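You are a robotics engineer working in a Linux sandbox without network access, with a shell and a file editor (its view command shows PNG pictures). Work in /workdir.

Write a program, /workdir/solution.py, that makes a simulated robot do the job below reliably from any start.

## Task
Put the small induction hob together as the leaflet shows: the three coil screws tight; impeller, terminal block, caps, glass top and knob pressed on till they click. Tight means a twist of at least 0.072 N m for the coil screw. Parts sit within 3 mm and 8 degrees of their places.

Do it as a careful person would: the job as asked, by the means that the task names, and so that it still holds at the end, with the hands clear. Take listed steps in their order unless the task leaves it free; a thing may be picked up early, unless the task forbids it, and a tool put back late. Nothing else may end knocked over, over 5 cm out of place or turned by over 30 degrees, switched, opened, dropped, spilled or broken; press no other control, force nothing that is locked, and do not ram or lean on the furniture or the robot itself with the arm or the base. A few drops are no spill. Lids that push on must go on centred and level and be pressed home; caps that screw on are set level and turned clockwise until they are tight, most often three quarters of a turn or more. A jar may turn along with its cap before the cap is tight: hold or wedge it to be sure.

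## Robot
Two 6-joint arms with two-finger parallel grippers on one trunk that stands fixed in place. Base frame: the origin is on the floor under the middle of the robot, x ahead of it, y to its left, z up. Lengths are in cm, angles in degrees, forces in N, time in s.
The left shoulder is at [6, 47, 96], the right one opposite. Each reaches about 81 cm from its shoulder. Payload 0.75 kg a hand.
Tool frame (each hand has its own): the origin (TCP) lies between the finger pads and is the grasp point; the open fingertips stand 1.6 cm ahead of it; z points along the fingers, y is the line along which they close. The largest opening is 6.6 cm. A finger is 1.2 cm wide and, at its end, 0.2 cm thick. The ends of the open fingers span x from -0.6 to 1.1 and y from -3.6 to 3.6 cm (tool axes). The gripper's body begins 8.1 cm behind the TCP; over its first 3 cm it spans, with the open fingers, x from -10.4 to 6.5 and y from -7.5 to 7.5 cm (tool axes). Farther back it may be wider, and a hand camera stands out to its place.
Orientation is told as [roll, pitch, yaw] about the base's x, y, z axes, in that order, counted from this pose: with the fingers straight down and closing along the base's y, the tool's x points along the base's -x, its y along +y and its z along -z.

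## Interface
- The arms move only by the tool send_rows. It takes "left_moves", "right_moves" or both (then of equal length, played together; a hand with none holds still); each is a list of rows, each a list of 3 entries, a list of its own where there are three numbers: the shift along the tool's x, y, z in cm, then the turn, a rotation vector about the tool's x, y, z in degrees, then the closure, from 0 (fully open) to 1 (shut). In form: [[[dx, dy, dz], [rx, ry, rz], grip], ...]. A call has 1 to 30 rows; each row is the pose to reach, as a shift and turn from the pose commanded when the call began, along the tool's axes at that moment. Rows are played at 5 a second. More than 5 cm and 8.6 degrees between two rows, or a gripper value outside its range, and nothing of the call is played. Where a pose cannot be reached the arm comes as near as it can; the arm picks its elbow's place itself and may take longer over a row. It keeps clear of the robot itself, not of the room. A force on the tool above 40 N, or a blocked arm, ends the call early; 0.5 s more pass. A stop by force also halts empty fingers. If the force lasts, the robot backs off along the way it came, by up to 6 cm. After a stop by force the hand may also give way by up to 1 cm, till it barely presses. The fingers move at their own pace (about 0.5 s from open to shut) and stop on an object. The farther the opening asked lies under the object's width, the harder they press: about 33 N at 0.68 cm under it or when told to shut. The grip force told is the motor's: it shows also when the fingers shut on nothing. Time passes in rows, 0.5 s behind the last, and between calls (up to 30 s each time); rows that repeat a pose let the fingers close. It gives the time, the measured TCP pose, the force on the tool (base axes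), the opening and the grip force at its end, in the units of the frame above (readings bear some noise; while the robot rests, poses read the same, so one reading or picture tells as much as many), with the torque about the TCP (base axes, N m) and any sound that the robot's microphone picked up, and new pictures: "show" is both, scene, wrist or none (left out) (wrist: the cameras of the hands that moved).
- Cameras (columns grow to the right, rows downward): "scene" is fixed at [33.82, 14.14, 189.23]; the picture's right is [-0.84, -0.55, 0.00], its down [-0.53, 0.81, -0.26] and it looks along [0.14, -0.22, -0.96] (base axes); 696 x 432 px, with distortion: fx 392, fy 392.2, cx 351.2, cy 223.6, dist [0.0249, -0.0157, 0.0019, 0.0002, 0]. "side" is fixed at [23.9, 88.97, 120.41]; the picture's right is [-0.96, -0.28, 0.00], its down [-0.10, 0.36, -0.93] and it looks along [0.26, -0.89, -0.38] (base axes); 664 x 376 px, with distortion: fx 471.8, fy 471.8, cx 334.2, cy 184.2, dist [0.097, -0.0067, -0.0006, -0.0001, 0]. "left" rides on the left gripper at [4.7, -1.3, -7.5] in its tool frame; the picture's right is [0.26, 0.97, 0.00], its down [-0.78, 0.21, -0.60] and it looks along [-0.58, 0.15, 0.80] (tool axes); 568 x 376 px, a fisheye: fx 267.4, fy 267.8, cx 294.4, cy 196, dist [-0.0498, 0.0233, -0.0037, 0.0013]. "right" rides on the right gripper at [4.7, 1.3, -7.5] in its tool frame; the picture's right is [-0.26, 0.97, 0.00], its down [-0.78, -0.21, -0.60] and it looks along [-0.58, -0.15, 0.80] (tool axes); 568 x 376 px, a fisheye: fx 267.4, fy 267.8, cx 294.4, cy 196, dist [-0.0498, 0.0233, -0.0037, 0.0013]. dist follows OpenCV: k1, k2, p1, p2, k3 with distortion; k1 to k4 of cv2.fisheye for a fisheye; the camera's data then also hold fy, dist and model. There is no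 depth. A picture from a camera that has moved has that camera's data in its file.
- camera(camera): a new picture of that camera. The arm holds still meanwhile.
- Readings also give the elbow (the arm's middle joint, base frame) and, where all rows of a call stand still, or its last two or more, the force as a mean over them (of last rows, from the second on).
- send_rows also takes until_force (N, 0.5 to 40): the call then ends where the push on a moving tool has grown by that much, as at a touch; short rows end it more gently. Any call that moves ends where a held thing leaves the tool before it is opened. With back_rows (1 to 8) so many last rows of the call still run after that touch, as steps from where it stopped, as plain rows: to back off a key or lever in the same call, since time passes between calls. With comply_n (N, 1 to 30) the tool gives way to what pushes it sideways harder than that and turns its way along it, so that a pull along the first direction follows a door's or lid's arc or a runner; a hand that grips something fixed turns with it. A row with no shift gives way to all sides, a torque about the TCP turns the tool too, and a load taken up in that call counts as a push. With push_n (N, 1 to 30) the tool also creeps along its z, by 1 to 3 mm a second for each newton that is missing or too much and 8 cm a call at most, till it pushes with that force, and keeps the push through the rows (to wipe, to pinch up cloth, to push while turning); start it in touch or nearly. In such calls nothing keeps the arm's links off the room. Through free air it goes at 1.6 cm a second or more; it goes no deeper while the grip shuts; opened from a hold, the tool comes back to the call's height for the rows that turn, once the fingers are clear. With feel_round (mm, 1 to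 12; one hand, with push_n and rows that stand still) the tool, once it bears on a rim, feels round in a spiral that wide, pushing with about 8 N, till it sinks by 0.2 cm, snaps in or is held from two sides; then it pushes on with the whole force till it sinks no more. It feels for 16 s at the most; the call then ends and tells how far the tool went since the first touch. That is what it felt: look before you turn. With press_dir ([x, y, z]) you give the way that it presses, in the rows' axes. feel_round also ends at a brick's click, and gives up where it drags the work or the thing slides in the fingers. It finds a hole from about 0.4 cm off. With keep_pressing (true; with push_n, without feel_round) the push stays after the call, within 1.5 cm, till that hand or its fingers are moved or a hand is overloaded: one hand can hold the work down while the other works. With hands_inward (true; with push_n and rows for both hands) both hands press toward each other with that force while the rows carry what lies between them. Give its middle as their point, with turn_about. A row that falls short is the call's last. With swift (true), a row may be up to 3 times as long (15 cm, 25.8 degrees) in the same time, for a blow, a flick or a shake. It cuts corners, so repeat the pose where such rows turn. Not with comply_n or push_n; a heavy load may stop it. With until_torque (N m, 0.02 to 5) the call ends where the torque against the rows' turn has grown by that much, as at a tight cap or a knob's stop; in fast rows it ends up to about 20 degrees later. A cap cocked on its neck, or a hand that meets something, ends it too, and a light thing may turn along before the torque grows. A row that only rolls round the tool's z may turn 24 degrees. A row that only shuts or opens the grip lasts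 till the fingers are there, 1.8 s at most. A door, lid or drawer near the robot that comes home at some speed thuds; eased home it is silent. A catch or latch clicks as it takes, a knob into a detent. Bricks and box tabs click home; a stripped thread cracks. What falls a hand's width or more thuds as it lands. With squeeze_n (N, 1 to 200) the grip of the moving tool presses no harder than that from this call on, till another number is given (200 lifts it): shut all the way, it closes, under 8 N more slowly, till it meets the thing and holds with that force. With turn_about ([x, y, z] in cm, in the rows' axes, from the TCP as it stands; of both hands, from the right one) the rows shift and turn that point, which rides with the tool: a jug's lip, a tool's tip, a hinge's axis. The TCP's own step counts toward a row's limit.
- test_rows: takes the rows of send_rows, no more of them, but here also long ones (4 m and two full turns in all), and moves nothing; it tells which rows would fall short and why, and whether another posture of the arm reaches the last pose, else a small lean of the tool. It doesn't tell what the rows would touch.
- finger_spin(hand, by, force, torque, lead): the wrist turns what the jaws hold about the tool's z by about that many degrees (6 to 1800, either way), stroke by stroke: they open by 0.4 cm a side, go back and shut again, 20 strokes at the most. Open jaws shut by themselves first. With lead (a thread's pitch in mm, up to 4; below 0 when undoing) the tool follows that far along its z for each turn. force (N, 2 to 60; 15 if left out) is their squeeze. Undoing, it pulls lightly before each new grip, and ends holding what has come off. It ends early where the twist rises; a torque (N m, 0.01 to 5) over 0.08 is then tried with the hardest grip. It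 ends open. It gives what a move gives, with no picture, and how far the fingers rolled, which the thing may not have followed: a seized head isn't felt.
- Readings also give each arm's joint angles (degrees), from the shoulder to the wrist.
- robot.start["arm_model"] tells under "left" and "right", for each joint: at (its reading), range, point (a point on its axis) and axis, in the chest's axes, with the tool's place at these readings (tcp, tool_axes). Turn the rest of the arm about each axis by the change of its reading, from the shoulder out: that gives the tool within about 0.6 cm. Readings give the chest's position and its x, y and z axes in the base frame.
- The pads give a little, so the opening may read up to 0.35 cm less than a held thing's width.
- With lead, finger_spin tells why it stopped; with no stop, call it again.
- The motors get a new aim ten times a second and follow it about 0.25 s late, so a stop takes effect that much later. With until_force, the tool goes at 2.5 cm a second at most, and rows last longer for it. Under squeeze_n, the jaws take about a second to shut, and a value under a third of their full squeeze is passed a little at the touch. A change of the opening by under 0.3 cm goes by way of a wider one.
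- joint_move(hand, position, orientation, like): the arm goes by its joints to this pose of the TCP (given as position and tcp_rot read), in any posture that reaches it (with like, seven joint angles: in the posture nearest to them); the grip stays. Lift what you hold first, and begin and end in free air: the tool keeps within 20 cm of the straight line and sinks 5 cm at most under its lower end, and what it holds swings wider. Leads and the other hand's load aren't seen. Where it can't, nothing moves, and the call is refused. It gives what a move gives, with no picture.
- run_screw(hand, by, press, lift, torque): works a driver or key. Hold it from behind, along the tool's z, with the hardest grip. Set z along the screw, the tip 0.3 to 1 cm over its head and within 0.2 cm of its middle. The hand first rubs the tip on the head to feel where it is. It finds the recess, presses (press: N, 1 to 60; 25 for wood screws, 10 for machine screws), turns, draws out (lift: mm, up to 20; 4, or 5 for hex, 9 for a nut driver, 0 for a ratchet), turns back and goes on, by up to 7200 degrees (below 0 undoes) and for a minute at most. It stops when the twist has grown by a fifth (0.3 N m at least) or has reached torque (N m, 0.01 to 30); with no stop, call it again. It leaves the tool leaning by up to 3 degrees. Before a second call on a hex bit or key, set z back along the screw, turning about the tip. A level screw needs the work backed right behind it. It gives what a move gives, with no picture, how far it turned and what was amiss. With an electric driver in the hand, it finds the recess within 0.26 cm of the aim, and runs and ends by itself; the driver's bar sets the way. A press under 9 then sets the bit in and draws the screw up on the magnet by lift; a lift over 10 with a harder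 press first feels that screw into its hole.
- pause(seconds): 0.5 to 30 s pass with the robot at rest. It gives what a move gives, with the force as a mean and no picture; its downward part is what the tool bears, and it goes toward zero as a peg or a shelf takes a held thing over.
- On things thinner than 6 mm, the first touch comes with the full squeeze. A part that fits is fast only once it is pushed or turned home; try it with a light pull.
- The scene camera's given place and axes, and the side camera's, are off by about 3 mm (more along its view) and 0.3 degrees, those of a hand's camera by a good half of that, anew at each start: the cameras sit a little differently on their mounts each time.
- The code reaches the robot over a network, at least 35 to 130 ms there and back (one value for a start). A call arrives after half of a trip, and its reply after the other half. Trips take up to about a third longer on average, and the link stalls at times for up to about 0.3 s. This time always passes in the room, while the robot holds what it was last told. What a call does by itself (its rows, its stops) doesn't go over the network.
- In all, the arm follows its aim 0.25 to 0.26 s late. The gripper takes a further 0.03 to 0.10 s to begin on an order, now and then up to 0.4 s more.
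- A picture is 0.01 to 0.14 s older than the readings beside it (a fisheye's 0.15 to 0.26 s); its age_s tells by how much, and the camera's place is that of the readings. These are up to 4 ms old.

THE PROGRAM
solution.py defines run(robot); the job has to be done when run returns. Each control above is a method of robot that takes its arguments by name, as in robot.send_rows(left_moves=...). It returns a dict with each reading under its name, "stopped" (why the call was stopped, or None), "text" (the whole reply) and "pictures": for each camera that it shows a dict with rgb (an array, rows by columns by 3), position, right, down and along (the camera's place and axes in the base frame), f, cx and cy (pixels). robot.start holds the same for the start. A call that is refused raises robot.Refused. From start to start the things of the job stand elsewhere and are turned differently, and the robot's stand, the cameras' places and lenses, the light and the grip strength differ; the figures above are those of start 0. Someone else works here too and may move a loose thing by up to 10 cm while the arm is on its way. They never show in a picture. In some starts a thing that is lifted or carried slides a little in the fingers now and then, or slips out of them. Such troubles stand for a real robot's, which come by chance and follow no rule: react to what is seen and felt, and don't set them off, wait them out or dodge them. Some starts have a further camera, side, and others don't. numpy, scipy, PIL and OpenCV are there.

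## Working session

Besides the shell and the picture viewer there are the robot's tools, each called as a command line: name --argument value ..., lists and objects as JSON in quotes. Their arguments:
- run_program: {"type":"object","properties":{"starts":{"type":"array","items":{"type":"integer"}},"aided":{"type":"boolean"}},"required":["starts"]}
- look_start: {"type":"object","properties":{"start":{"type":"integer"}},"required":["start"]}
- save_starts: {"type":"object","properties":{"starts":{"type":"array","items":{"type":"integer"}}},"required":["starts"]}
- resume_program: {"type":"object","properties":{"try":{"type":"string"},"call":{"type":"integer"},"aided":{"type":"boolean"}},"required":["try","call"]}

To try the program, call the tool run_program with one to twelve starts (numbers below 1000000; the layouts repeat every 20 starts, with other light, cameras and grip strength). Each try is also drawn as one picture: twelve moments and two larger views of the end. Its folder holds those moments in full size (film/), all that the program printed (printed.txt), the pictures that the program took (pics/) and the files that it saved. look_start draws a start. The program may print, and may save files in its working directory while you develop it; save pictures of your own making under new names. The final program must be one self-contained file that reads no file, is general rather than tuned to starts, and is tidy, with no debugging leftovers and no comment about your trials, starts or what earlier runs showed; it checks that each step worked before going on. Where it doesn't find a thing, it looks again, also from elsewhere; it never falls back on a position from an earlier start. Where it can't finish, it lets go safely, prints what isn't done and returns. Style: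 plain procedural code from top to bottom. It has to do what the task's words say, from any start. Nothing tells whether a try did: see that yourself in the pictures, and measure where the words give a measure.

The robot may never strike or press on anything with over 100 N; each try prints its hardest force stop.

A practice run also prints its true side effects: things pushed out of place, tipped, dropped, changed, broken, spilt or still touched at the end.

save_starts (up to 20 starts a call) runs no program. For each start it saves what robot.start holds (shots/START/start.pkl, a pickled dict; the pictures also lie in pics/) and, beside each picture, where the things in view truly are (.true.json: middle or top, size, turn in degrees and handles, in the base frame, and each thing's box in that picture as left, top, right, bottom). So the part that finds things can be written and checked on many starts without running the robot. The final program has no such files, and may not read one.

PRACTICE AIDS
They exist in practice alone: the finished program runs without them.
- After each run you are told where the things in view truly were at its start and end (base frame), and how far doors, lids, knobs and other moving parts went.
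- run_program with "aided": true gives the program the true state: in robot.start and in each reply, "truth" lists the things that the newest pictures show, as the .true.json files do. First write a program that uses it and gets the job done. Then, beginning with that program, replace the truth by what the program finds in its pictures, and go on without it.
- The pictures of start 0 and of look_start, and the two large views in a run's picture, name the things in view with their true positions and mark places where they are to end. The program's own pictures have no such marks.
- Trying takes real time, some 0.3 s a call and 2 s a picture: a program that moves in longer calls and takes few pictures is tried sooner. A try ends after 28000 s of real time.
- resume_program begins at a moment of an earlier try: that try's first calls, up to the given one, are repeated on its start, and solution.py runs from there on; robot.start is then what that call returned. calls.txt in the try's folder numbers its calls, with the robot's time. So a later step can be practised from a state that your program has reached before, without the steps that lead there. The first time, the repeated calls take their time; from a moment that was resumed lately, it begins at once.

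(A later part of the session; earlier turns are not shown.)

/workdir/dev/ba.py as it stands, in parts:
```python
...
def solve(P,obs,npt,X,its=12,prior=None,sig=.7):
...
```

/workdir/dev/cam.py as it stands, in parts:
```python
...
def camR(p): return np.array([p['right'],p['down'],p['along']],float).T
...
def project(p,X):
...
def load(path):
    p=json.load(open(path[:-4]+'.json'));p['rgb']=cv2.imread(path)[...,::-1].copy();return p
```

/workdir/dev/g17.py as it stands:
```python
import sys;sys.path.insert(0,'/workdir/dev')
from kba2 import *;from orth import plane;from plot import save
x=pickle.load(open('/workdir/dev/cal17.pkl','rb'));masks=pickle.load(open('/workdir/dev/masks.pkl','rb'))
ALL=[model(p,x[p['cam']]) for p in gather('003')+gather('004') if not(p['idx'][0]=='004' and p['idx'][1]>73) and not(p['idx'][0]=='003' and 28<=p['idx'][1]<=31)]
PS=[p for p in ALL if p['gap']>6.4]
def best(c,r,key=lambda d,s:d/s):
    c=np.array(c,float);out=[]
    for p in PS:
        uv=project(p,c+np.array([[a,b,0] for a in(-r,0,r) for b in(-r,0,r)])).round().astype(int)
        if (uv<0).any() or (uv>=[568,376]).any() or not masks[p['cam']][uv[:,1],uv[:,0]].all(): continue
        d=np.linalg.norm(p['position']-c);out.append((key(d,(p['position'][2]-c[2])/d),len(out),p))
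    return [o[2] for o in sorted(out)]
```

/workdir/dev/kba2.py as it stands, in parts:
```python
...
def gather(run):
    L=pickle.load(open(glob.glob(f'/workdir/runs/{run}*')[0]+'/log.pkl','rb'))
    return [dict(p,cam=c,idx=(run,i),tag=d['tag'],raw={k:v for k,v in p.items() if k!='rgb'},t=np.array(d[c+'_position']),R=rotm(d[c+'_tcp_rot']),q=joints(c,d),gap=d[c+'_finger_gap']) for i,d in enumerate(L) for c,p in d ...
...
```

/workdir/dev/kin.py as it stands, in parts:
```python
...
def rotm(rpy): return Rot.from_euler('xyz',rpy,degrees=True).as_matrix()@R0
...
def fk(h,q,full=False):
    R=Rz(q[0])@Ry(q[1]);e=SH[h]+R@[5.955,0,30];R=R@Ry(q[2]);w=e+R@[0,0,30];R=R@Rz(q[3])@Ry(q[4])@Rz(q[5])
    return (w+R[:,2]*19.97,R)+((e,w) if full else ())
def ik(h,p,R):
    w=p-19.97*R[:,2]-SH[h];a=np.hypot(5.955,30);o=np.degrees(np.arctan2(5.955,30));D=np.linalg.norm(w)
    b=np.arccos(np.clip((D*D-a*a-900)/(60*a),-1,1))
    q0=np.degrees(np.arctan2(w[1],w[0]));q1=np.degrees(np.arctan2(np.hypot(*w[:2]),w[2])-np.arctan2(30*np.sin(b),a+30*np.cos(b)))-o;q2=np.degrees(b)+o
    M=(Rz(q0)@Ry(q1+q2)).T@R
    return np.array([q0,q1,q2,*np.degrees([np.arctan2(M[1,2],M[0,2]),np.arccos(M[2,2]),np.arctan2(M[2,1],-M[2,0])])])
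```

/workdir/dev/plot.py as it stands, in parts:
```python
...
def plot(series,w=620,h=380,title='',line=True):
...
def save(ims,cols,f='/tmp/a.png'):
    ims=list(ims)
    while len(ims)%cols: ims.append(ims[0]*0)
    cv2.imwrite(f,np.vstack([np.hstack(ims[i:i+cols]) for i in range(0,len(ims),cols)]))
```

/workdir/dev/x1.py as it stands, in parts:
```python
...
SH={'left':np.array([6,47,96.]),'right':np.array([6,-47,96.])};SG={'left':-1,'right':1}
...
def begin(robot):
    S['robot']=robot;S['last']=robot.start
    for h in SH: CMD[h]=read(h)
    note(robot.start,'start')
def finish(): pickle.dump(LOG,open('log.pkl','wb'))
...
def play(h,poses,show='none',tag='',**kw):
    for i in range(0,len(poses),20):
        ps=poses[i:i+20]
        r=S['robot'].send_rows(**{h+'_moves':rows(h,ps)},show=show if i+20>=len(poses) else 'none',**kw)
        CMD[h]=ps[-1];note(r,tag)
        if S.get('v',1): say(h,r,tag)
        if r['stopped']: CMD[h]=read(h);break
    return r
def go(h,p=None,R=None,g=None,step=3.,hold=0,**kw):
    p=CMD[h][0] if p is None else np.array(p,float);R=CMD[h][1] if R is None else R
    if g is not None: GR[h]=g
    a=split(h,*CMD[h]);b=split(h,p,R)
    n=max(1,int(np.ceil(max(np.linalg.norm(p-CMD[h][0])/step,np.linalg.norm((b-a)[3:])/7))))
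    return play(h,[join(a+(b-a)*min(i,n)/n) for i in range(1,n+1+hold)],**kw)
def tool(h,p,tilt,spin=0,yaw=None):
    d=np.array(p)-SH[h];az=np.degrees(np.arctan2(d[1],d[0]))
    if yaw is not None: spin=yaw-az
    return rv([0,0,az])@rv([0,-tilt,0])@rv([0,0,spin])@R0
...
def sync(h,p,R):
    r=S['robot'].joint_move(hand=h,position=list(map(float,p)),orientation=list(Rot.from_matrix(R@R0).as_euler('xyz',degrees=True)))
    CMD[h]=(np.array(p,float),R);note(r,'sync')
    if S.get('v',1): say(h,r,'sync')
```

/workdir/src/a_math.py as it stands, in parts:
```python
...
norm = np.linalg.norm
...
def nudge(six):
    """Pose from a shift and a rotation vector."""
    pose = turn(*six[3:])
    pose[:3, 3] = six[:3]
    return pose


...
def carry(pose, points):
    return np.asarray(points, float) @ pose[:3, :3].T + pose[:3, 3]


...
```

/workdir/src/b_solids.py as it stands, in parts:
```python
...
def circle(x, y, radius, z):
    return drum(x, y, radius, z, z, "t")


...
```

View /tmp/a.png

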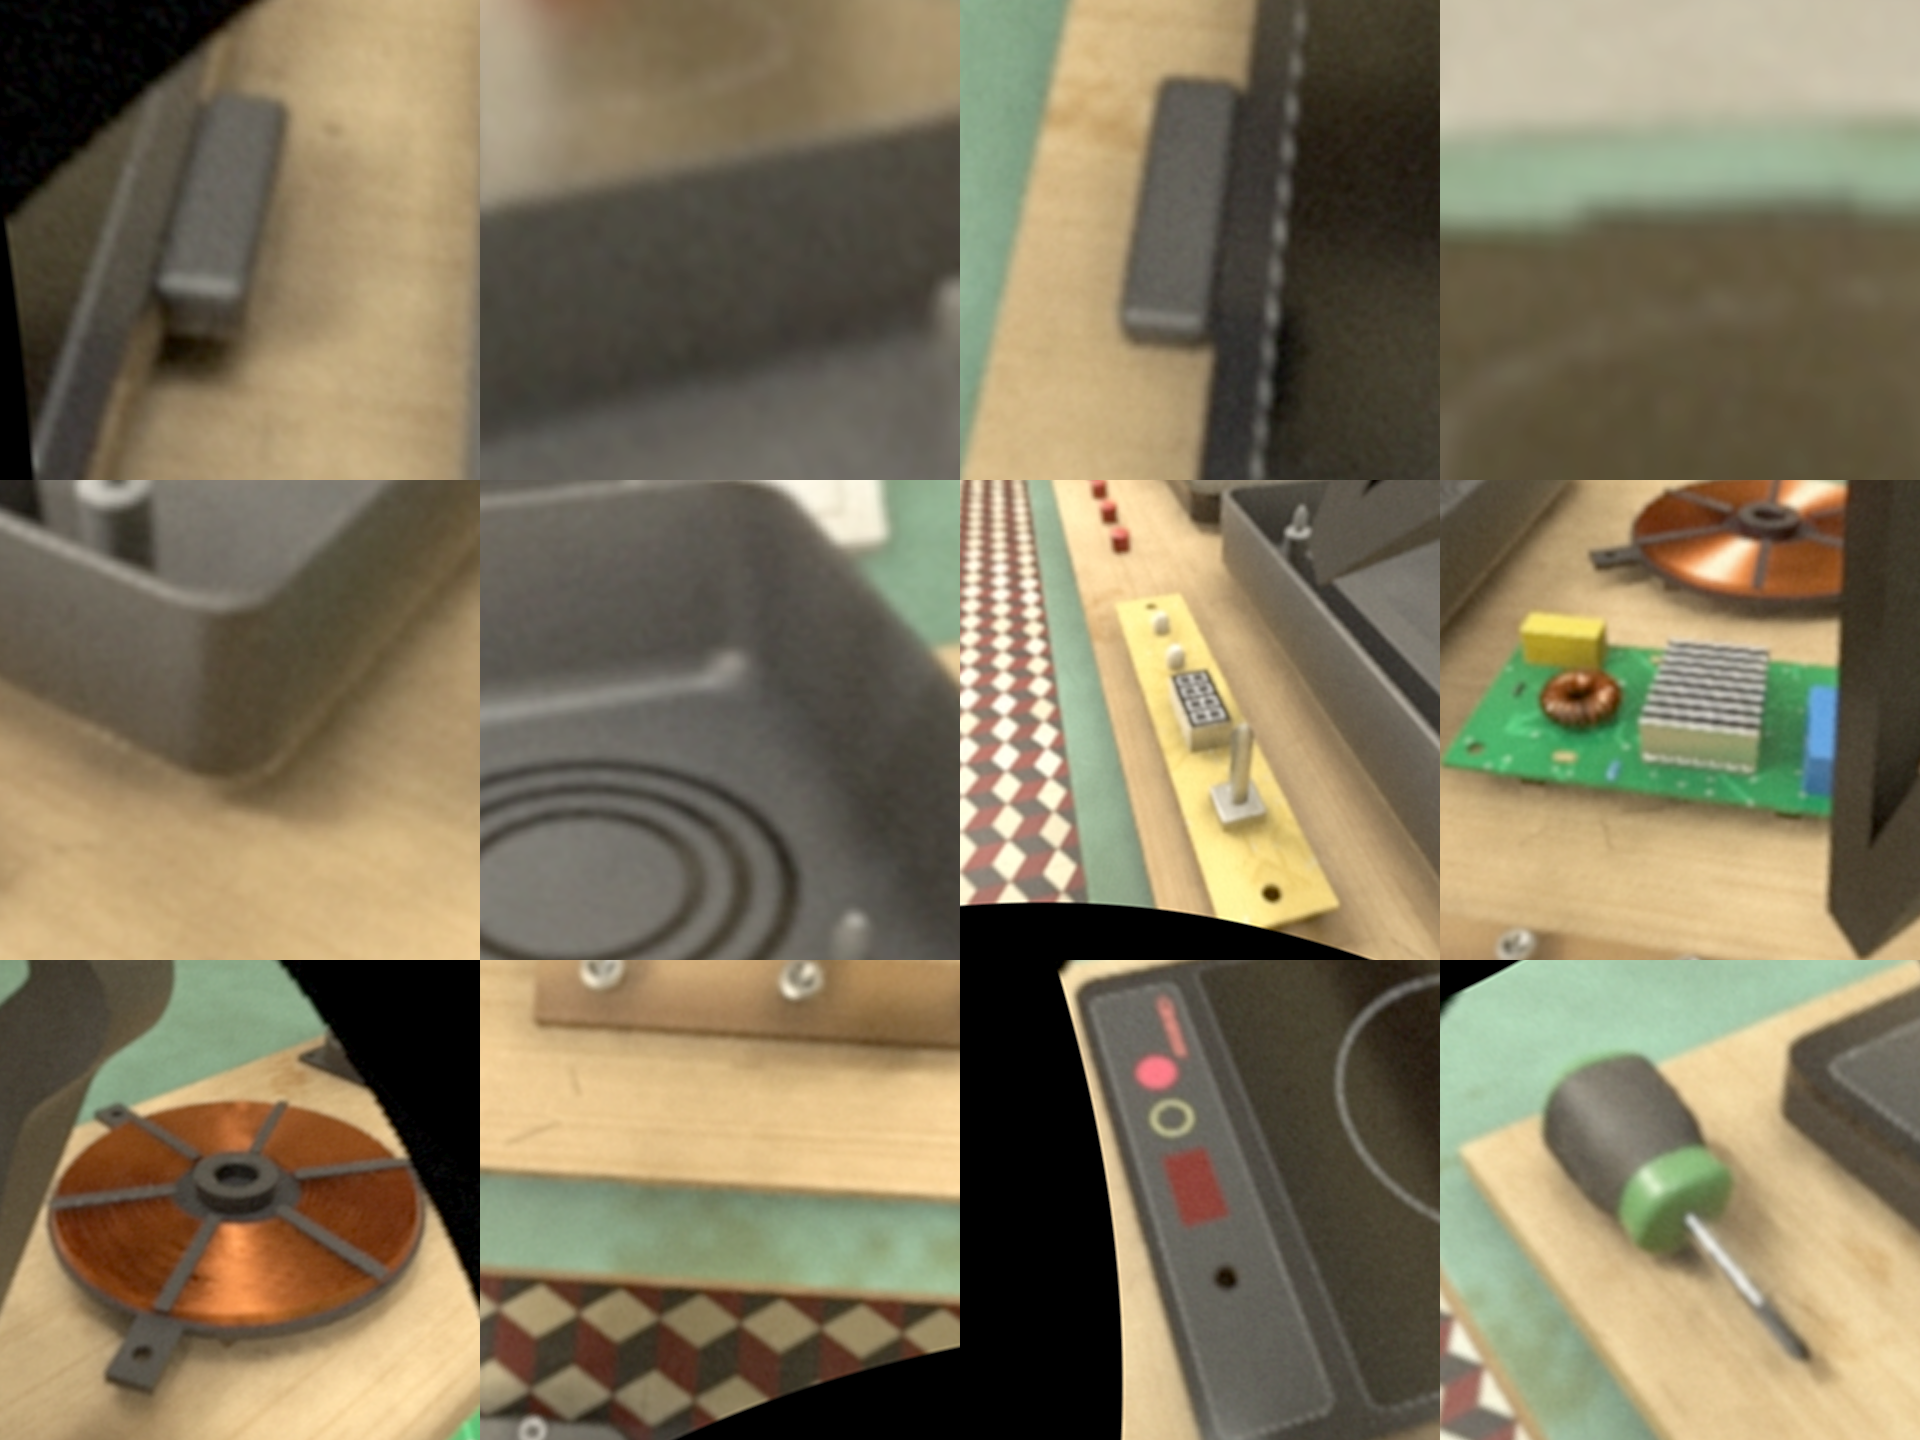

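```bash
cd /workdir && python - <<'E'
import sys;sys.path.insert(0,'dev')
from kin import *;from plot import *
import pickle
np.set_printoptions(suppress=True,linewidth=160,precision=2)
s=pickle.load(open('shots/0/start.pkl','rb'))
m=s['arm_model']['right'];print({k:v for k,v in m.items() if k in('range','at')})
print(pickle.load(open('dev/cal17.pkl','rb')))
L=pickle.load(open('runs/006_start17/log.pkl','rb'))[2:];h='right'
print(L[5]['text'])
C=np.array([ik(h,*d['cmd'][h]) for d in L]);Q=np.array([ik(h,np.array(d[h+'_position']),rotm(d[h+'_tcp_rot'])) for d in L])
save([plot([C[:,j]-C[0,j],Q[:,j]-C[0,j]],title=str(j)) for j in range(6)],3)
E
```

```text
{'at': [37.33, -6.85, 0.0, 89.39, 0.03, 98.3, 37.15], 'range': [[-175.0, 175.0], [-104.0, 70.0], [0.0, 0.0], [2.0, 178.0], [-175.0, 175.0], [-105.0, 126.0], [-175.0, 175.0]]}
{'left': array([-0.32,  0.14,  0.1 ,  2.34,  0.83, -5.21,  0.13, -0.04, -0.03,  0.02,  0.04, -0.05,  0.19, -0.35, -0.18,  0.07, -0.02]), 'right': array([-0.33,  0.09, -0.02,  1.6 , -0.06,  1.49,  0.  , -0.03,  0.03, -0.02,  0.01,  0.2 ,  0.04,  0.13, -0.07, -0.14, -0.03])}
time: 8.2
left_position: [35.17, -0.53, 96.86]
left_tcp_rot: [1.0, 0.8, -0.3]
left_ft_force: [2.3, -4.7, 1.2]
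left_mean force: [2.96, -4.44, 1.01]
left_wrist_torque: [0.1, 0.0, -0.02]
left_finger_gap: 6.6
left_gripper_force: 0.0
left_joint angles: [58.4, 50.3, 0.0, 27.8, 0.2, 103.2, 58.1]
left_elbow: [20.1, 24.1, 110.58]
right_position: [54.76, -27.93, 84.46]
right_tcp_rot: [1.6, 3.2, 19.9]
right_ft_force: [-5.9, -3.3, 0.5]
right_mean force: [-6.9, -2.67, 0.43]
right_wrist_torque: [-0.01, -0.11, 0.0]
right_finger_gap: 6.6
right_gripper_force: 0.1
right_joint angles: [20.7, 43.4, 0.0, 64.7, 1.7, 75.2, 0.4]
right_elbow: [29.3, -38.21, 113.7]
right joints allow a turn about the tool's z of: [170.0, -170.0]
chest position: [0.01, 0.0, 95.99]
chest axes: [[1.0, 0.0, 0.0], [0.0, 1.0, 0.0], [0.0, 0.0, 1.0]]
```

View /tmp/a.png

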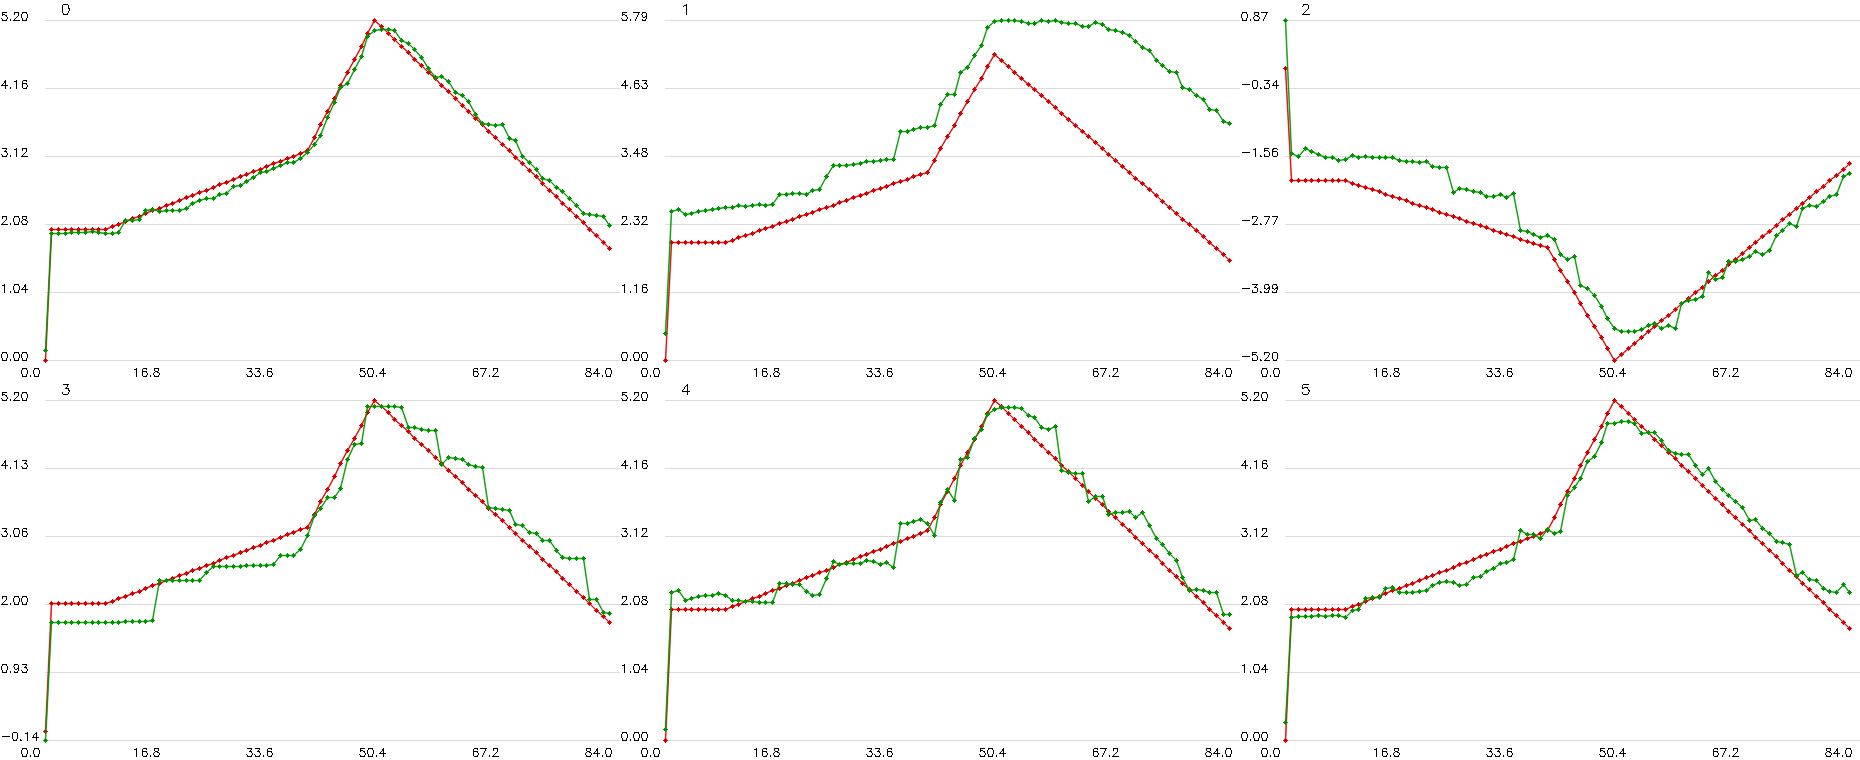

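```bash
cd /workdir && python - <<'E'
import sys;sys.path.insert(0,'dev')
from kin import *;from plot import *
import pickle
np.set_printoptions(suppress=True,linewidth=160,precision=2)
for i in range(20):
    s=pickle.load(open(f'shots/{i}/start.pkl','rb'));print(s['chest position'],s['arm_model']['right']['point'][1],s['left_position'],s['right_position'],s['left_finger_gap'])
print(s['arm_model']['right'])
def jac(h,q):
    p,R=fk(h,q);J=np.zeros((6,6))
    for j in range(6):
        a,A=fk(h,q+np.eye(6)[j]*.01);J[:,j]=np.r_[(a-p)/100,Rot.from_matrix(A@R.T).as_rotvec()]/np.radians(.01)
    return J
ser=[[] for _ in range(6)]
for run,h in(('005_start17','right'),('005_start17','left'),('005_start3','right'),('005_start3','left')):
    L=[d for d in pickle.load(open(f'runs/{run}/log.pkl','rb'))[3:]]
    C=np.array([ik(h,*d['cmd'][h]) for d in L]);Q=np.array([ik(h,np.array(d[h+'_position']),rotm(d[h+'_tcp_rot'])) for d in L])
    T=np.array([jac(h,q).T@np.r_[d[h+'_ft_force'],d[h+'_wrist_torque']] for q,d in zip(Q,L)])
    print(run,h,np.array([np.polyfit((C-Q)[:,j],-T[:,j],1) for j in range(6)]).T)
    for j in range(6): ser[j].append(((C-Q)[:,j],-T[:,j]))
save([plot(s,title=str(j),line=False) for j,s in enumerate(ser)],3)
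E
```

```text
[0.0, -0.0, 96.0] [6.0, -47.0, 0.0] [35.13, -1.2, 97.1] [31.27, -27.73, 110.42] 6.59
[0.01, -0.01, 95.98] [6.0, -47.0, 0.0] [35.16, -0.1, 97.15] [43.01, -40.39, 101.94] 6.61
[0.0, -0.0, 96.0] [6.0, -47.0, 0.0] [28.77, 1.15, 104.75] [32.89, -33.04, 108.96] 6.59
[-0.01, -0.0, 96.01] [6.0, -47.0, 0.0] [28.81, -0.63, 104.5] [42.95, -33.89, 100.07] 6.6
[-0.01, 0.01, 96.0] [6.0, -47.0, 0.0] [28.73, 2.5, 103.51] [31.72, -34.28, 108.32] 6.59
[0.01, 0.0, 96.0] [6.0, -47.0, 0.0] [28.64, 3.26, 104.85] [37.29, -36.62, 103.03] 6.61
[-0.01, -0.01, 96.0] [6.0, -47.0, 0.0] [28.64, 3.31, 105.48] [32.92, -29.74, 107.1] 6.6
[0.01, -0.0, 96.03] [6.0, -47.0, 0.0] [34.89, 4.56, 97.21] [35.07, -39.09, 105.07] 6.59
[0.01, 0.0, 95.98] [6.0, -47.0, 0.0] [35.16, -0.78, 97.1] [40.04, -34.93, 100.03] 6.6
[0.0, 0.01, 95.99] [6.0, -47.0, 0.0] [34.88, 4.54, 97.24] [34.58, -37.99, 108.41] 6.6
[0.01, 0.01, 96.01] [6.0, -47.0, 0.0] [35.04, 2.83, 97.18] [38.5, -36.9, 102.34] 6.6
[-0.01, 0.0, 96.01] [6.0, -47.0, 0.0] [34.83, 4.92, 97.26] [40.49, -37.66, 102.87] 6.6
[-0.01, -0.01, 95.99] [6.0, -47.0, 0.0] [35.17, -0.4, 97.15] [32.86, -34.8, 100.64] 6.59
[0.0, -0.02, 96.0] [6.0, -47.0, 0.0] [28.72, -1.35, 97.21] [37.57, -31.11, 104.02] 6.6
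[-0.0, -0.0, 96.0] [6.0, -47.0, 0.0] [28.79, -0.4, 103.61] [37.39, -29.04, 110.14] 6.59
[0.01, 0.01, 96.01] [6.0, -47.0, 0.0] [28.72, -1.37, 97.17] [44.16, -39.36, 104.47] 6.6
[0.01, -0.01, 96.02] [6.0, -47.0, 0.0] [35.16, 1.41, 97.13] [40.24, -38.67, 105.39] 6.59
[0.01, 0.0, 95.99] [6.0, -47.0, 0.0] [35.22, -0.53, 97.19] [38.34, -41.45, 103.36] 6.6
[-0.01, -0.01, 96.0] [6.0, -47.0, 0.0] [28.67, -1.29, 97.2] [36.31, -35.17, 104.64] 6.61
[-0.0, -0.0, 96.02] [6.0, -47.0, 0.0] [35.17, 0.61, 97.09] [39.5, -41.79, 108.56] 6.59
{'at': [8.92, -3.25, 0.0, 88.94, -0.1, 95.09, 8.77], 'range': [[-175.0, 175.0], [-104.0, 70.0], [0.0, 0.0], [2.0, 178.0], [-175.0, 175.0], [-105.0, 126.0], [-175.0, 175.0]], 'point': [[6.0, -47.0, -4.81], [6.0, -47.0, 0.0], [6.0, -47.0, 0.0], [10.19, -46.34, 30.29], [29.9, -43.25, 31.79], [39.75, -41.71, 32.54], [39.61, -41.75, 22.07]], 'axis': [[0.0, 0.0, 1.0], [-0.155, 0.9879, 0.0], [0.0, 0.0, 0.0], [-0.155, 0.9879, 0.0], [0.9851, 0.1546, 0.0751], [-0.1549, 0.9879, -0.0018], [-0.0132, -0.0039, -0.9999]], 'slides': [False, False, False, False, False, False, False], 'tcp': [39.49, -41.78, 12.57], 'tool_axes': [[-0.9999, -0.0015, 0.0124], [-0.0016, 1.0, -0.0038], [-0.0124, -0.0039, -0.9999]]}
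005_start17 right [[ 0.23 -0.17  1.08  0.18 -1.44  0.06]
 [ 0.02 -0.13  0.41 -0.   -0.13 -0.01]]
005_start17 left [[ 0.37 -0.32  0.12  0.3   0.02  0.06]
 [-0.01 -0.45  0.27  0.02  0.24  0.  ]]
005_start3 right [[ 0.45 -0.09  0.81  0.2  -1.05  0.03]
 [ 0.03 -0.22  0.51 -0.01  0.19 -0.  ]]
005_start3 left [[ 0.04 -0.26  0.14  0.23 -0.05  0.03]
 [-0.   -0.23  0.62  0.01  0.58  0.  ]]
```

View /tmp/a.png

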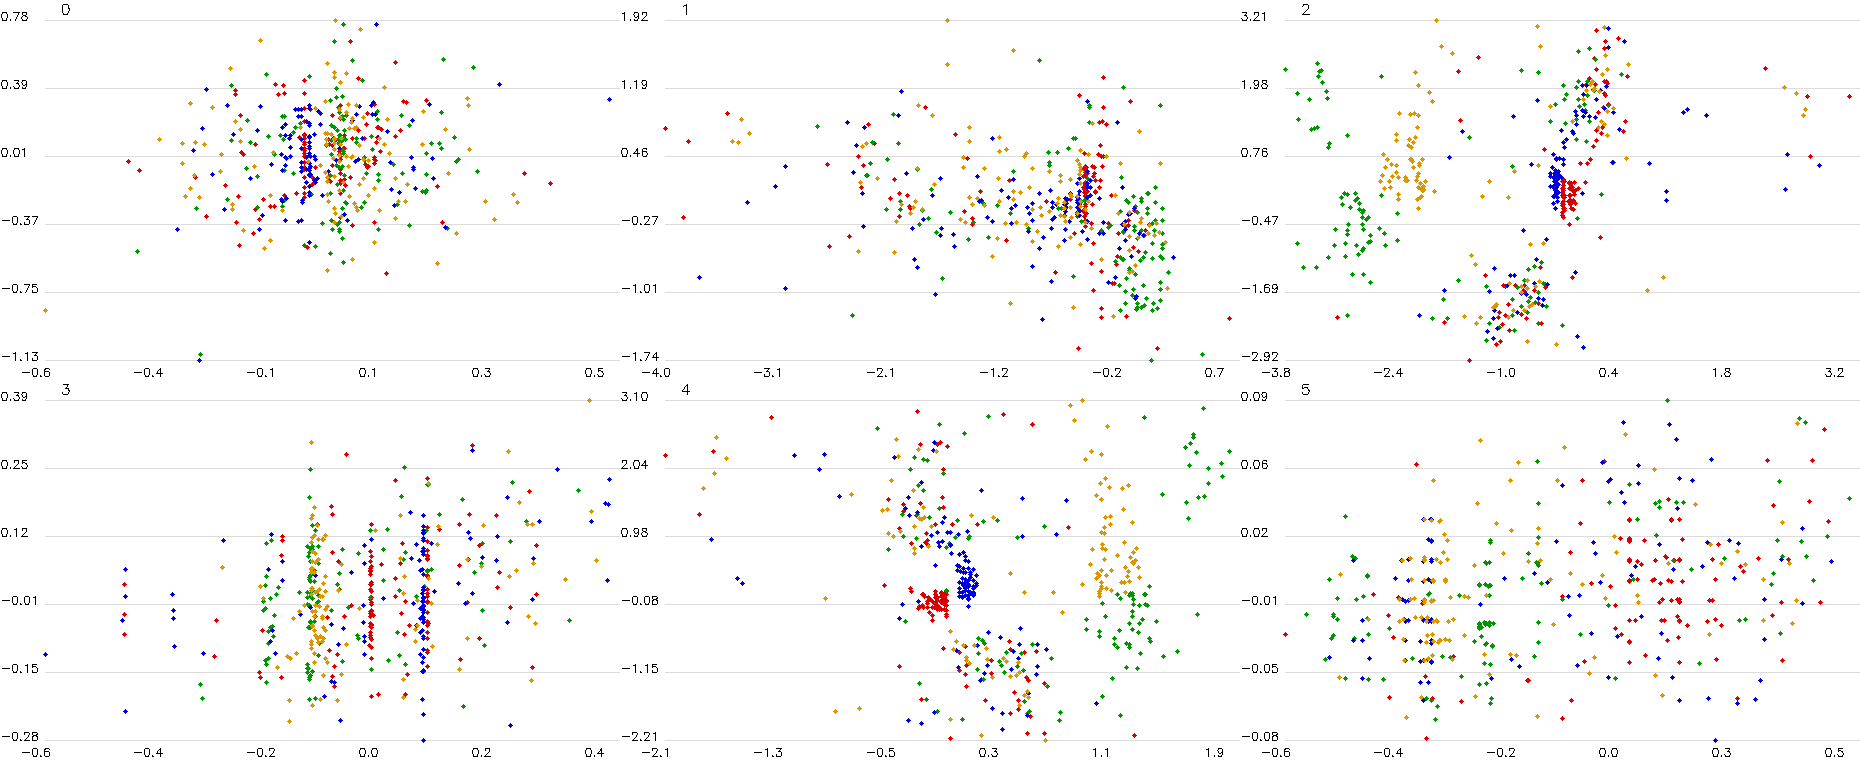

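```bash
cd /workdir && cat > dev/e6.py <<'E'
def run(robot):
    begin(robot);t0=time.time()
    try:
        S['v']=0;h='right'
        p=[52,-30,92];sync(h,p,tool(h,p,0));go(h,[58,-30,86])
        q0=ik(h,*CMD[h]);a=0;u=np.array([1,1,-1,1,1,1]);e=np.eye(6)[5]
        play(h,[fk(h,q0+.2*i*u) for i in range(1,11)])
        for i in range(1,31): q=q0+(2+.05*i)*u;play(h,[fk(h,q-4*e),fk(h,q)])
        for i in range(31,61): q=q0+(2+.05*i)*u;play(h,[fk(h,q-.4*u),fk(h,q)])
        for i in range(61,91): q=q0+(2+.05*i)*u;play(h,[fk(h,q-np.eye(6)[1]),fk(h,q)])
    finally: finish()
E
cat dev/x1.py dev/e6.py > solution.py
```

```text
(no output)
```

run_program --starts '[17]' --aided true

```text
start 17: the program ran to its end; ended at 93 s after 93 calls; force stops 0; side effects: none; picture: runs/007_start17/film.png
truly, at the start (base frame, cm): cooling fan frame middle [69.8, -41.5, 76.0], turned -90.0 degrees; green power module middle [49.8, -23.5, 77.1], turned -90.0 degrees; key and display strip middle [39.8, -1.5, 78.1], turned -90.0 degrees; touch key spring middle [52.8, -34.5, 76.0], turned -90.0 degrees; touch key spring middle [52.8, -39.0, 76.0], turned -90.0 degrees; air baffle middle [46.8, -41.5, 76.3], turned -90.0 degrees; induction coil middle [65.4, -25.5, 76.8], turned -90.0 degrees; sensor holder middle [52.8, -43.5, 75.9], turned -90.0 degrees; heat sensor middle [40.8, -32.5, 76.0], turned -90.0 degrees; fan impeller middle [60.3, -41.5, 75.9], turned -90.0 degrees; red retaining cap middle [39.8, 15.0, 75.8], turned -90.0 degrees; red retaining cap middle [39.8, 19.4, 75.8], turned -90.0 degrees; red retaining cap middle [39.8, 23.8, 75.8], turned -90.0 degrees; red retaining cap middle [39.8, 28.2, 75.8], turned -90.0 degrees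; mains terminal block middle [46.8, -34.0, 76.0], turned -90.0 degrees; coil screw middle [40.8, -17.5, 75.8], turned -90.0 degrees
truly, at the end (base frame, cm): cooling fan frame middle [69.8, -41.5, 76.0], turned -90.0 degrees; green power module middle [49.8, -23.5, 77.1], turned -90.0 degrees; key and display strip middle [39.8, -1.5, 78.1], turned -90.0 degrees; touch key spring middle [52.8, -34.5, 76.0], turned -90.0 degrees; touch key spring middle [52.8, -39.0, 76.0], turned -90.0 degrees; air baffle middle [46.8, -41.5, 76.3], turned -90.0 degrees; induction coil middle [65.4, -25.5, 76.8], turned -90.0 degrees; sensor holder middle [52.8, -43.5, 75.9], turned -90.0 degrees; heat sensor middle [40.8, -32.5, 76.0], turned -90.0 degrees; fan impeller middle [60.3, -41.5, 75.9], turned -90.0 degrees; red retaining cap middle [39.8, 15.0, 75.8], turned -90.0 degrees; red retaining cap middle [39.8, 19.4, 75.8], turned -90.0 degrees; red retaining cap middle [39.8, 23.8, 75.8], turned -90.0 degrees; red retaining cap middle [39.8, 28.2, 75.8], turned -90.0 degrees; mains terminal block middle [46.8, -34.0, 76.0], turned -90.0 degrees; coil screw middle [40.8, -17.5, 75.8], turned -90.0 degrees
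```

```bash
cd /workdir && python - <<'E'
import sys;sys.path.insert(0,'dev')
from kin import *;from plot import *
import pickle
L=pickle.load(open('runs/007_start17/log.pkl','rb'))[3:];h='right'
C=np.array([ik(h,*d['cmd'][h]) for d in L]);Q=np.array([ik(h,np.array(d[h+'_position']),rotm(d[h+'_tcp_rot'])) for d in L])
save([plot([C[:,j]-Q[:,j]],title=str(j),w=500,h=260) for j in range(6)],3)
E
```

```text
(no output)
```

View /tmp/a.png

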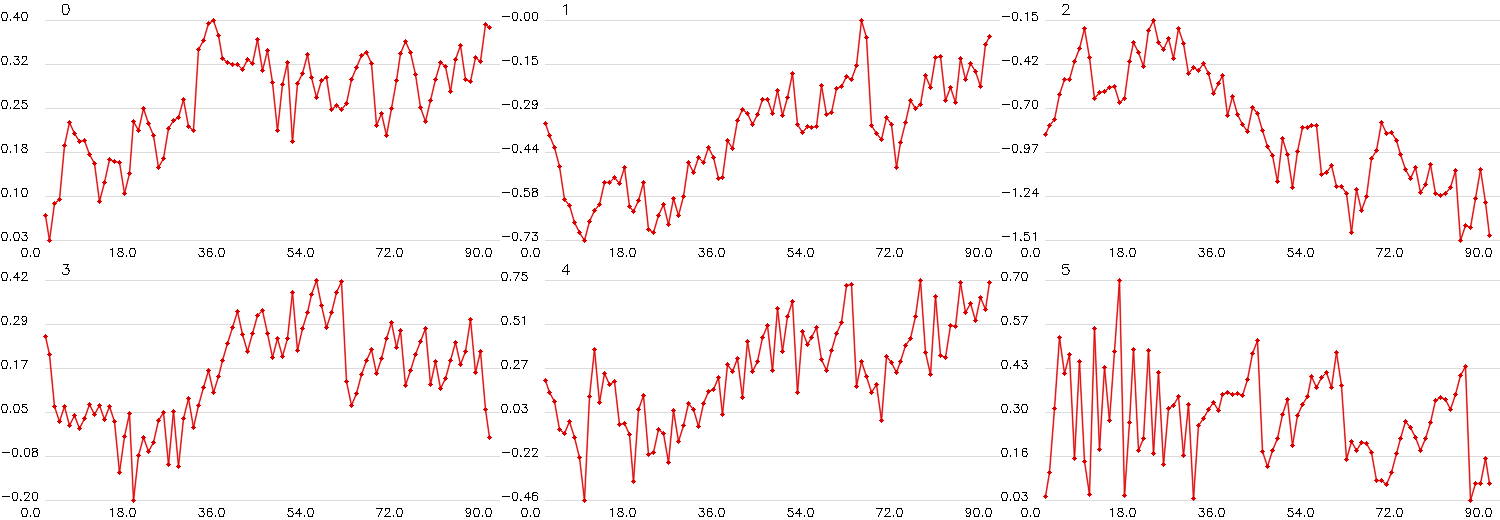

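```bash
cd /workdir && cat > /tmp/b.py <<'E'
import sys;sys.path.insert(0,'/workdir/dev')
from g17 import *;from geo import *
ps=[p for p in ALL if p['idx'][0]=='004' and 29<=p['idx'][1]<=33]
ims=[]
# view of the inner faces, rectified onto y=+-gap/2 : rows z, cols x
for p in [ps[0],ps[1],[q for q in PS if q['cam']=='left'][8]]:
  t,R=p['tcp'];print(p['gap'],(p['position']-t)@R)
  for s in(-1,1):
    xs=np.arange(-4,4,.025);zs=np.arange(-7,3,.025)
    G=np.stack(np.broadcast_arrays(xs[None],s*p['gap']/2,zs[:,None]),-1)@R.T+t
    uv=project(p,G).astype(np.float32);im=cv2.remap(p['rgb'],uv[...,0],uv[...,1],cv2.INTER_CUBIC)[...,::-1];im=(255*(im/255)**.55).astype(np.uint8).copy()
    for x in range(-4,4):
        for z in range(-7,3): cv2.circle(im,((x+4)*40,(z+7)*40),2 if x==z==0 else 1,(255,255,0),-1)
    ims.append(im)
a=np.hstack(ims)
b=np.hstack([cv2.resize((255*(p['rgb'][...,::-1]/255)**.6).astype(np.uint8),(640,424)) for p in(ps[0],ps[2],ps[4])])
cv2.imwrite('/tmp/a.png',np.vstack([a,b]))
E
python /tmp/b.py
```

```text
6.6 [ 4.97701364  1.34238285 -7.51462649]
4.6 [ 4.9723763   1.32213094 -7.51462597]
6.6 [ 4.70267936 -1.07774737 -7.85214422]
```

View /tmp/a.png

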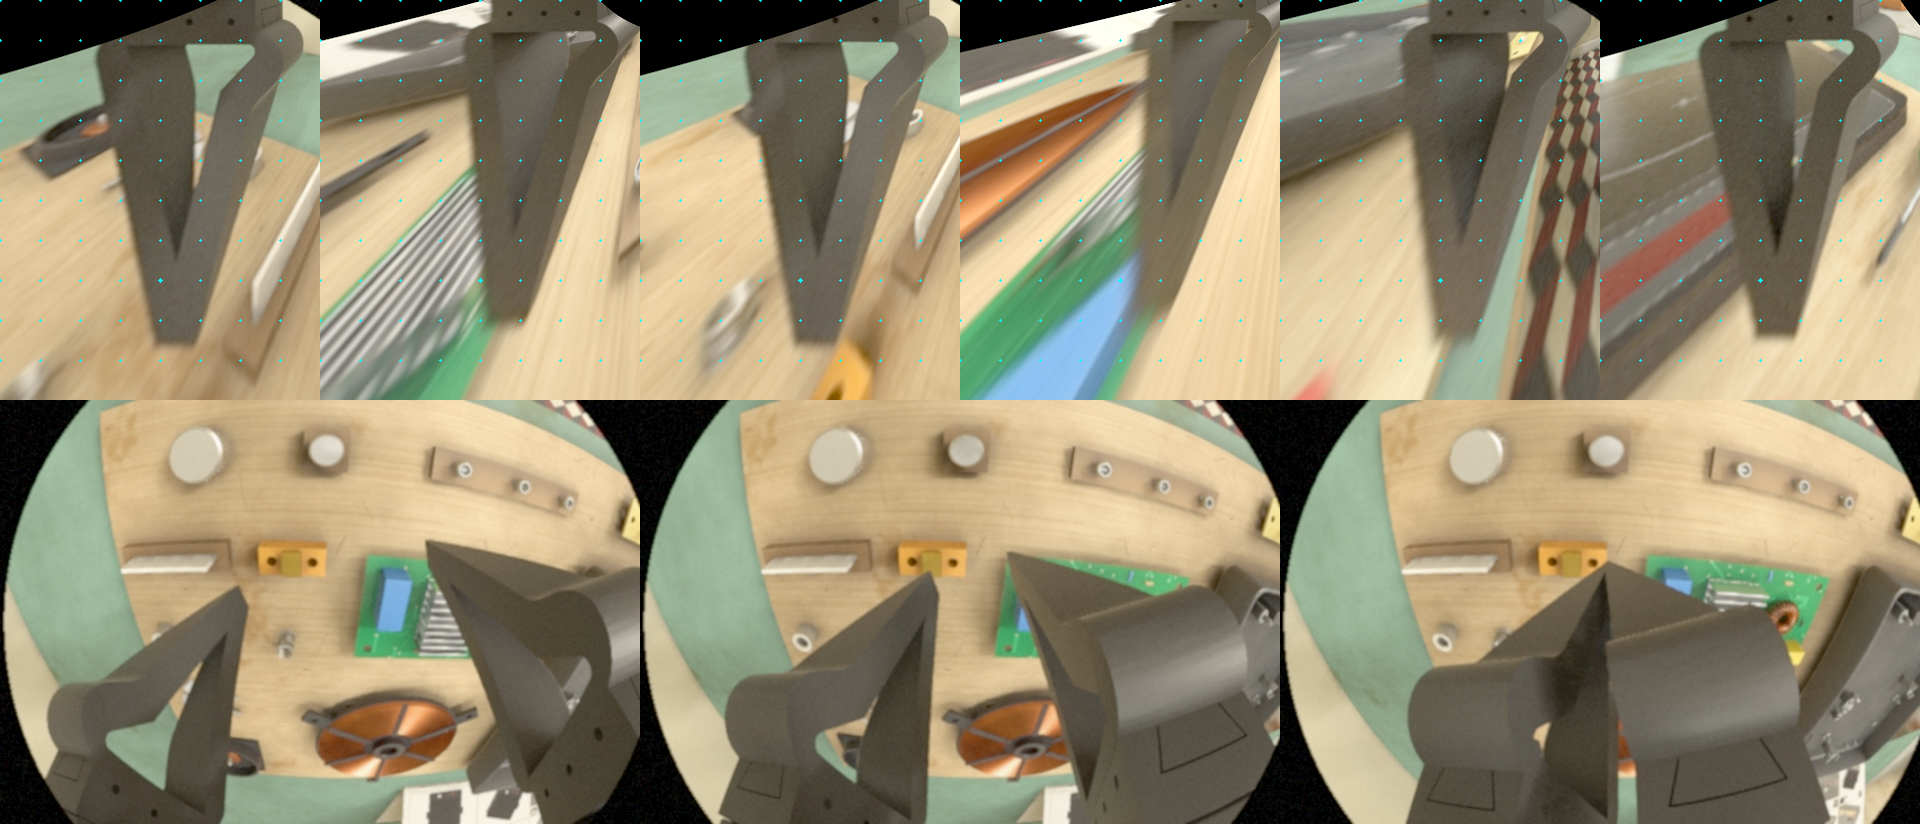

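```bash
cd /workdir && cat > dev/fing.py <<'E'
import sys;sys.path.insert(0,'/workdir/dev')
from geo import *;from kin import *;from kba2 import gather
np.set_printoptions(suppress=True,linewidth=160,precision=3)
P=[]
def local(p,t,R): 
    o=dict(p);o['position']=(np.array(p['position'])-t)@R;o['right'],o['down'],o['along']=(R.T@camR(p)).T;return o
for i in range(20):
    s=pickle.load(open(f'/workdir/shots/{i}/start.pkl','rb'))
    for k,h in enumerate(SH): P.append(dict(local(s['pictures'][h],np.array(s[h+'_position']),rotm(s[h+'_tcp_rot'])),gap=s[h+'_finger_gap'],k=2*i+k))
for k in(0,1): print(np.mean([p['position'] for p in P[k::2]],0),np.std([p['position'] for p in P[k::2]],0),np.mean([camR(p) for p in P[k::2]],0).T,np.std([camR(p) for p in P[k::2]],0).max())
for p in gather('004'):
    if 29<=p['idx'][1]<=32: P+=[dict(local(p,p['t'],p['R']),k=35)]*2
def edges(m,gap):
    xa,xb,zt,xd,xc,t0,t1,xe,dy=m;E=[]
    for s in(-1,1):
        y=lambda t:s*(gap/2+dy+t)
        L=[((xb,y(t0),zt),(xe,y(t1),-3),25)]
        if gap>4: L+=[((xa,y(0),zt),(xb,y(0),zt),7),((xa,y(0),zt),(xd,y(0),-3),25)]
        for a,b,n in L:
            a=np.array(a);b=np.array(b);u=np.linspace(.2 if n==7 else .04,.8,n)[:,None];E.append(np.c_[a+(b-a)*u,(b-a)+0*u])
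    return np.vstack(E)
def peaks(p,uv,nn,sg):
    t=nn[:,::-1]*[-1,1];s=np.arange(-20,20.1,.5);xy=(uv[:,None]+s[None,:,None]*nn[:,None]).astype(np.float32)
    gx,gy=[cv2.remap(g,xy[...,0],xy[...,1],cv2.INTER_CUBIC) for g in p['g']]
    gn=((gx*nn[:,None,:1]+gy*nn[:,None,1:])**2).sum(-1);gt=((gx*t[:,None,:1]+gy*t[:,None,1:])**2).sum(-1)
    a,c,d=gn[:,:-2],gn[:,1:-1],gn[:,2:];pk=(c>a)&(c>=d);pos=s[1:-1]+np.where(pk,.25*(a-d)/(a+d-2*c-1e-12),0)
    g=np.maximum(c-4*gt[:,1:-1],0);w=pk*g/(g+.03**2)*np.exp(-pos**2/2/sg**2);ws=w.sum(1);w*=np.sqrt(g);return (w*pos).sum(1)/(w.sum(1)+1e-12),ws/(ws+.3)
for p in P:
    im=cv2.GaussianBlur(p['rgb'].astype(np.float32)/128,(0,0),.6);p['g']=cv2.Scharr(im,-1,1,0)/32,cv2.Scharr(im,-1,0,1)/32
m0=np.array([-.2,.8,1.55,-1.1,2.1,.15,1.6,2.1,.03]);m=m0.copy();X=np.zeros((40,6));pw=np.r_[1/np.array([.3,.3,.3,.3,.3,.1,1,.05,.1]),np.tile([1/.15]*3+[1/.15]*3,40)]
f=lambda p,m,x:project(p,carry(nudge(x),edges(m,p['gap'])[:,:3]))
for sg in(7,7,5,5,4,3,3,2,2,1.5,1,1,1):
    H=np.diag(pw**2);b=-pw**2*np.r_[m-m0,X.ravel()];rs=[]
    for p in P:
        k=p['k'];E=edges(m,p['gap']);uv=f(p,m,X[k]);t=project(p,E[:,:3]+E[:,3:]*1e-3)-project(p,E[:,:3]);t/=norm(t,axis=1)[:,None];nn=t[:,::-1]*[1,-1]
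        r,w=peaks(p,uv,nn,sg);J=np.zeros((len(r),len(pw)));w=w/sg**2*.5
        for j in range(9): J[:,j]=((f(p,m+np.eye(9)[j]*1e-3,X[k])-uv)*nn).sum(1)*1e3
        for j in range(6): J[:,9+6*k+j]=((f(p,m,X[k]+np.eye(6)[j]*1e-3)-uv)*nn).sum(1)*1e3
        H+=J.T@(J*w[:,None]);b+=J.T@(w*r);rs+=list(abs(r))
    d=np.linalg.solve(H,b);m+=d[:9];X+=d[9:].reshape(-1,6)
print(m,np.median(rs),X.std(0),X[34],X[35],X[::2].mean(0),X[1::2].mean(0),sep='\n')
ims=[]
for p in P[:2]+P[40::2]:
    im=cv2.resize((255*(p['rgb'][...,::-1]/255)**.6).astype(np.uint8),None,fx=2,fy=2,interpolation=cv2.INTER_CUBIC)
    for u in f(p,m,X[p['k']]): cv2.circle(im,tuple((u*2+.5).round().astype(int)),1,(255,0,255),-1)
    ims.append(im[220:560,280:920])
save(ims,3)
E
python dev/fing.py
```

```text
[ 4.721 -1.254 -7.48 ] [0.031 0.034 0.017] [[ 0.256  0.967  0.   ]
 [-0.776  0.206 -0.597]
 [-0.577  0.153  0.803]] 0.0009117292439528946
[ 4.72   1.24  -7.637] [0.046 0.045 0.018] [[-0.256  0.967  0.   ]
 [-0.776 -0.205 -0.596]
 [-0.577 -0.153  0.803]] 0.0011009864361535187
[-0.205  0.845  1.895 -1.123  2.1    0.03   1.859  1.909  0.105]
0.2834845255874697
[0.152 0.101 0.165 0.152 0.043 0.08 ]
[-0.02  -0.164  0.221 -0.058  0.016 -0.008]
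[-0.202  0.045 -0.236  0.348 -0.203  0.046]
[-0.036 -0.055 -0.005 -0.13  -0.008  0.039]
[-0.049  0.013 -0.023  0.158  0.013 -0.068]
```

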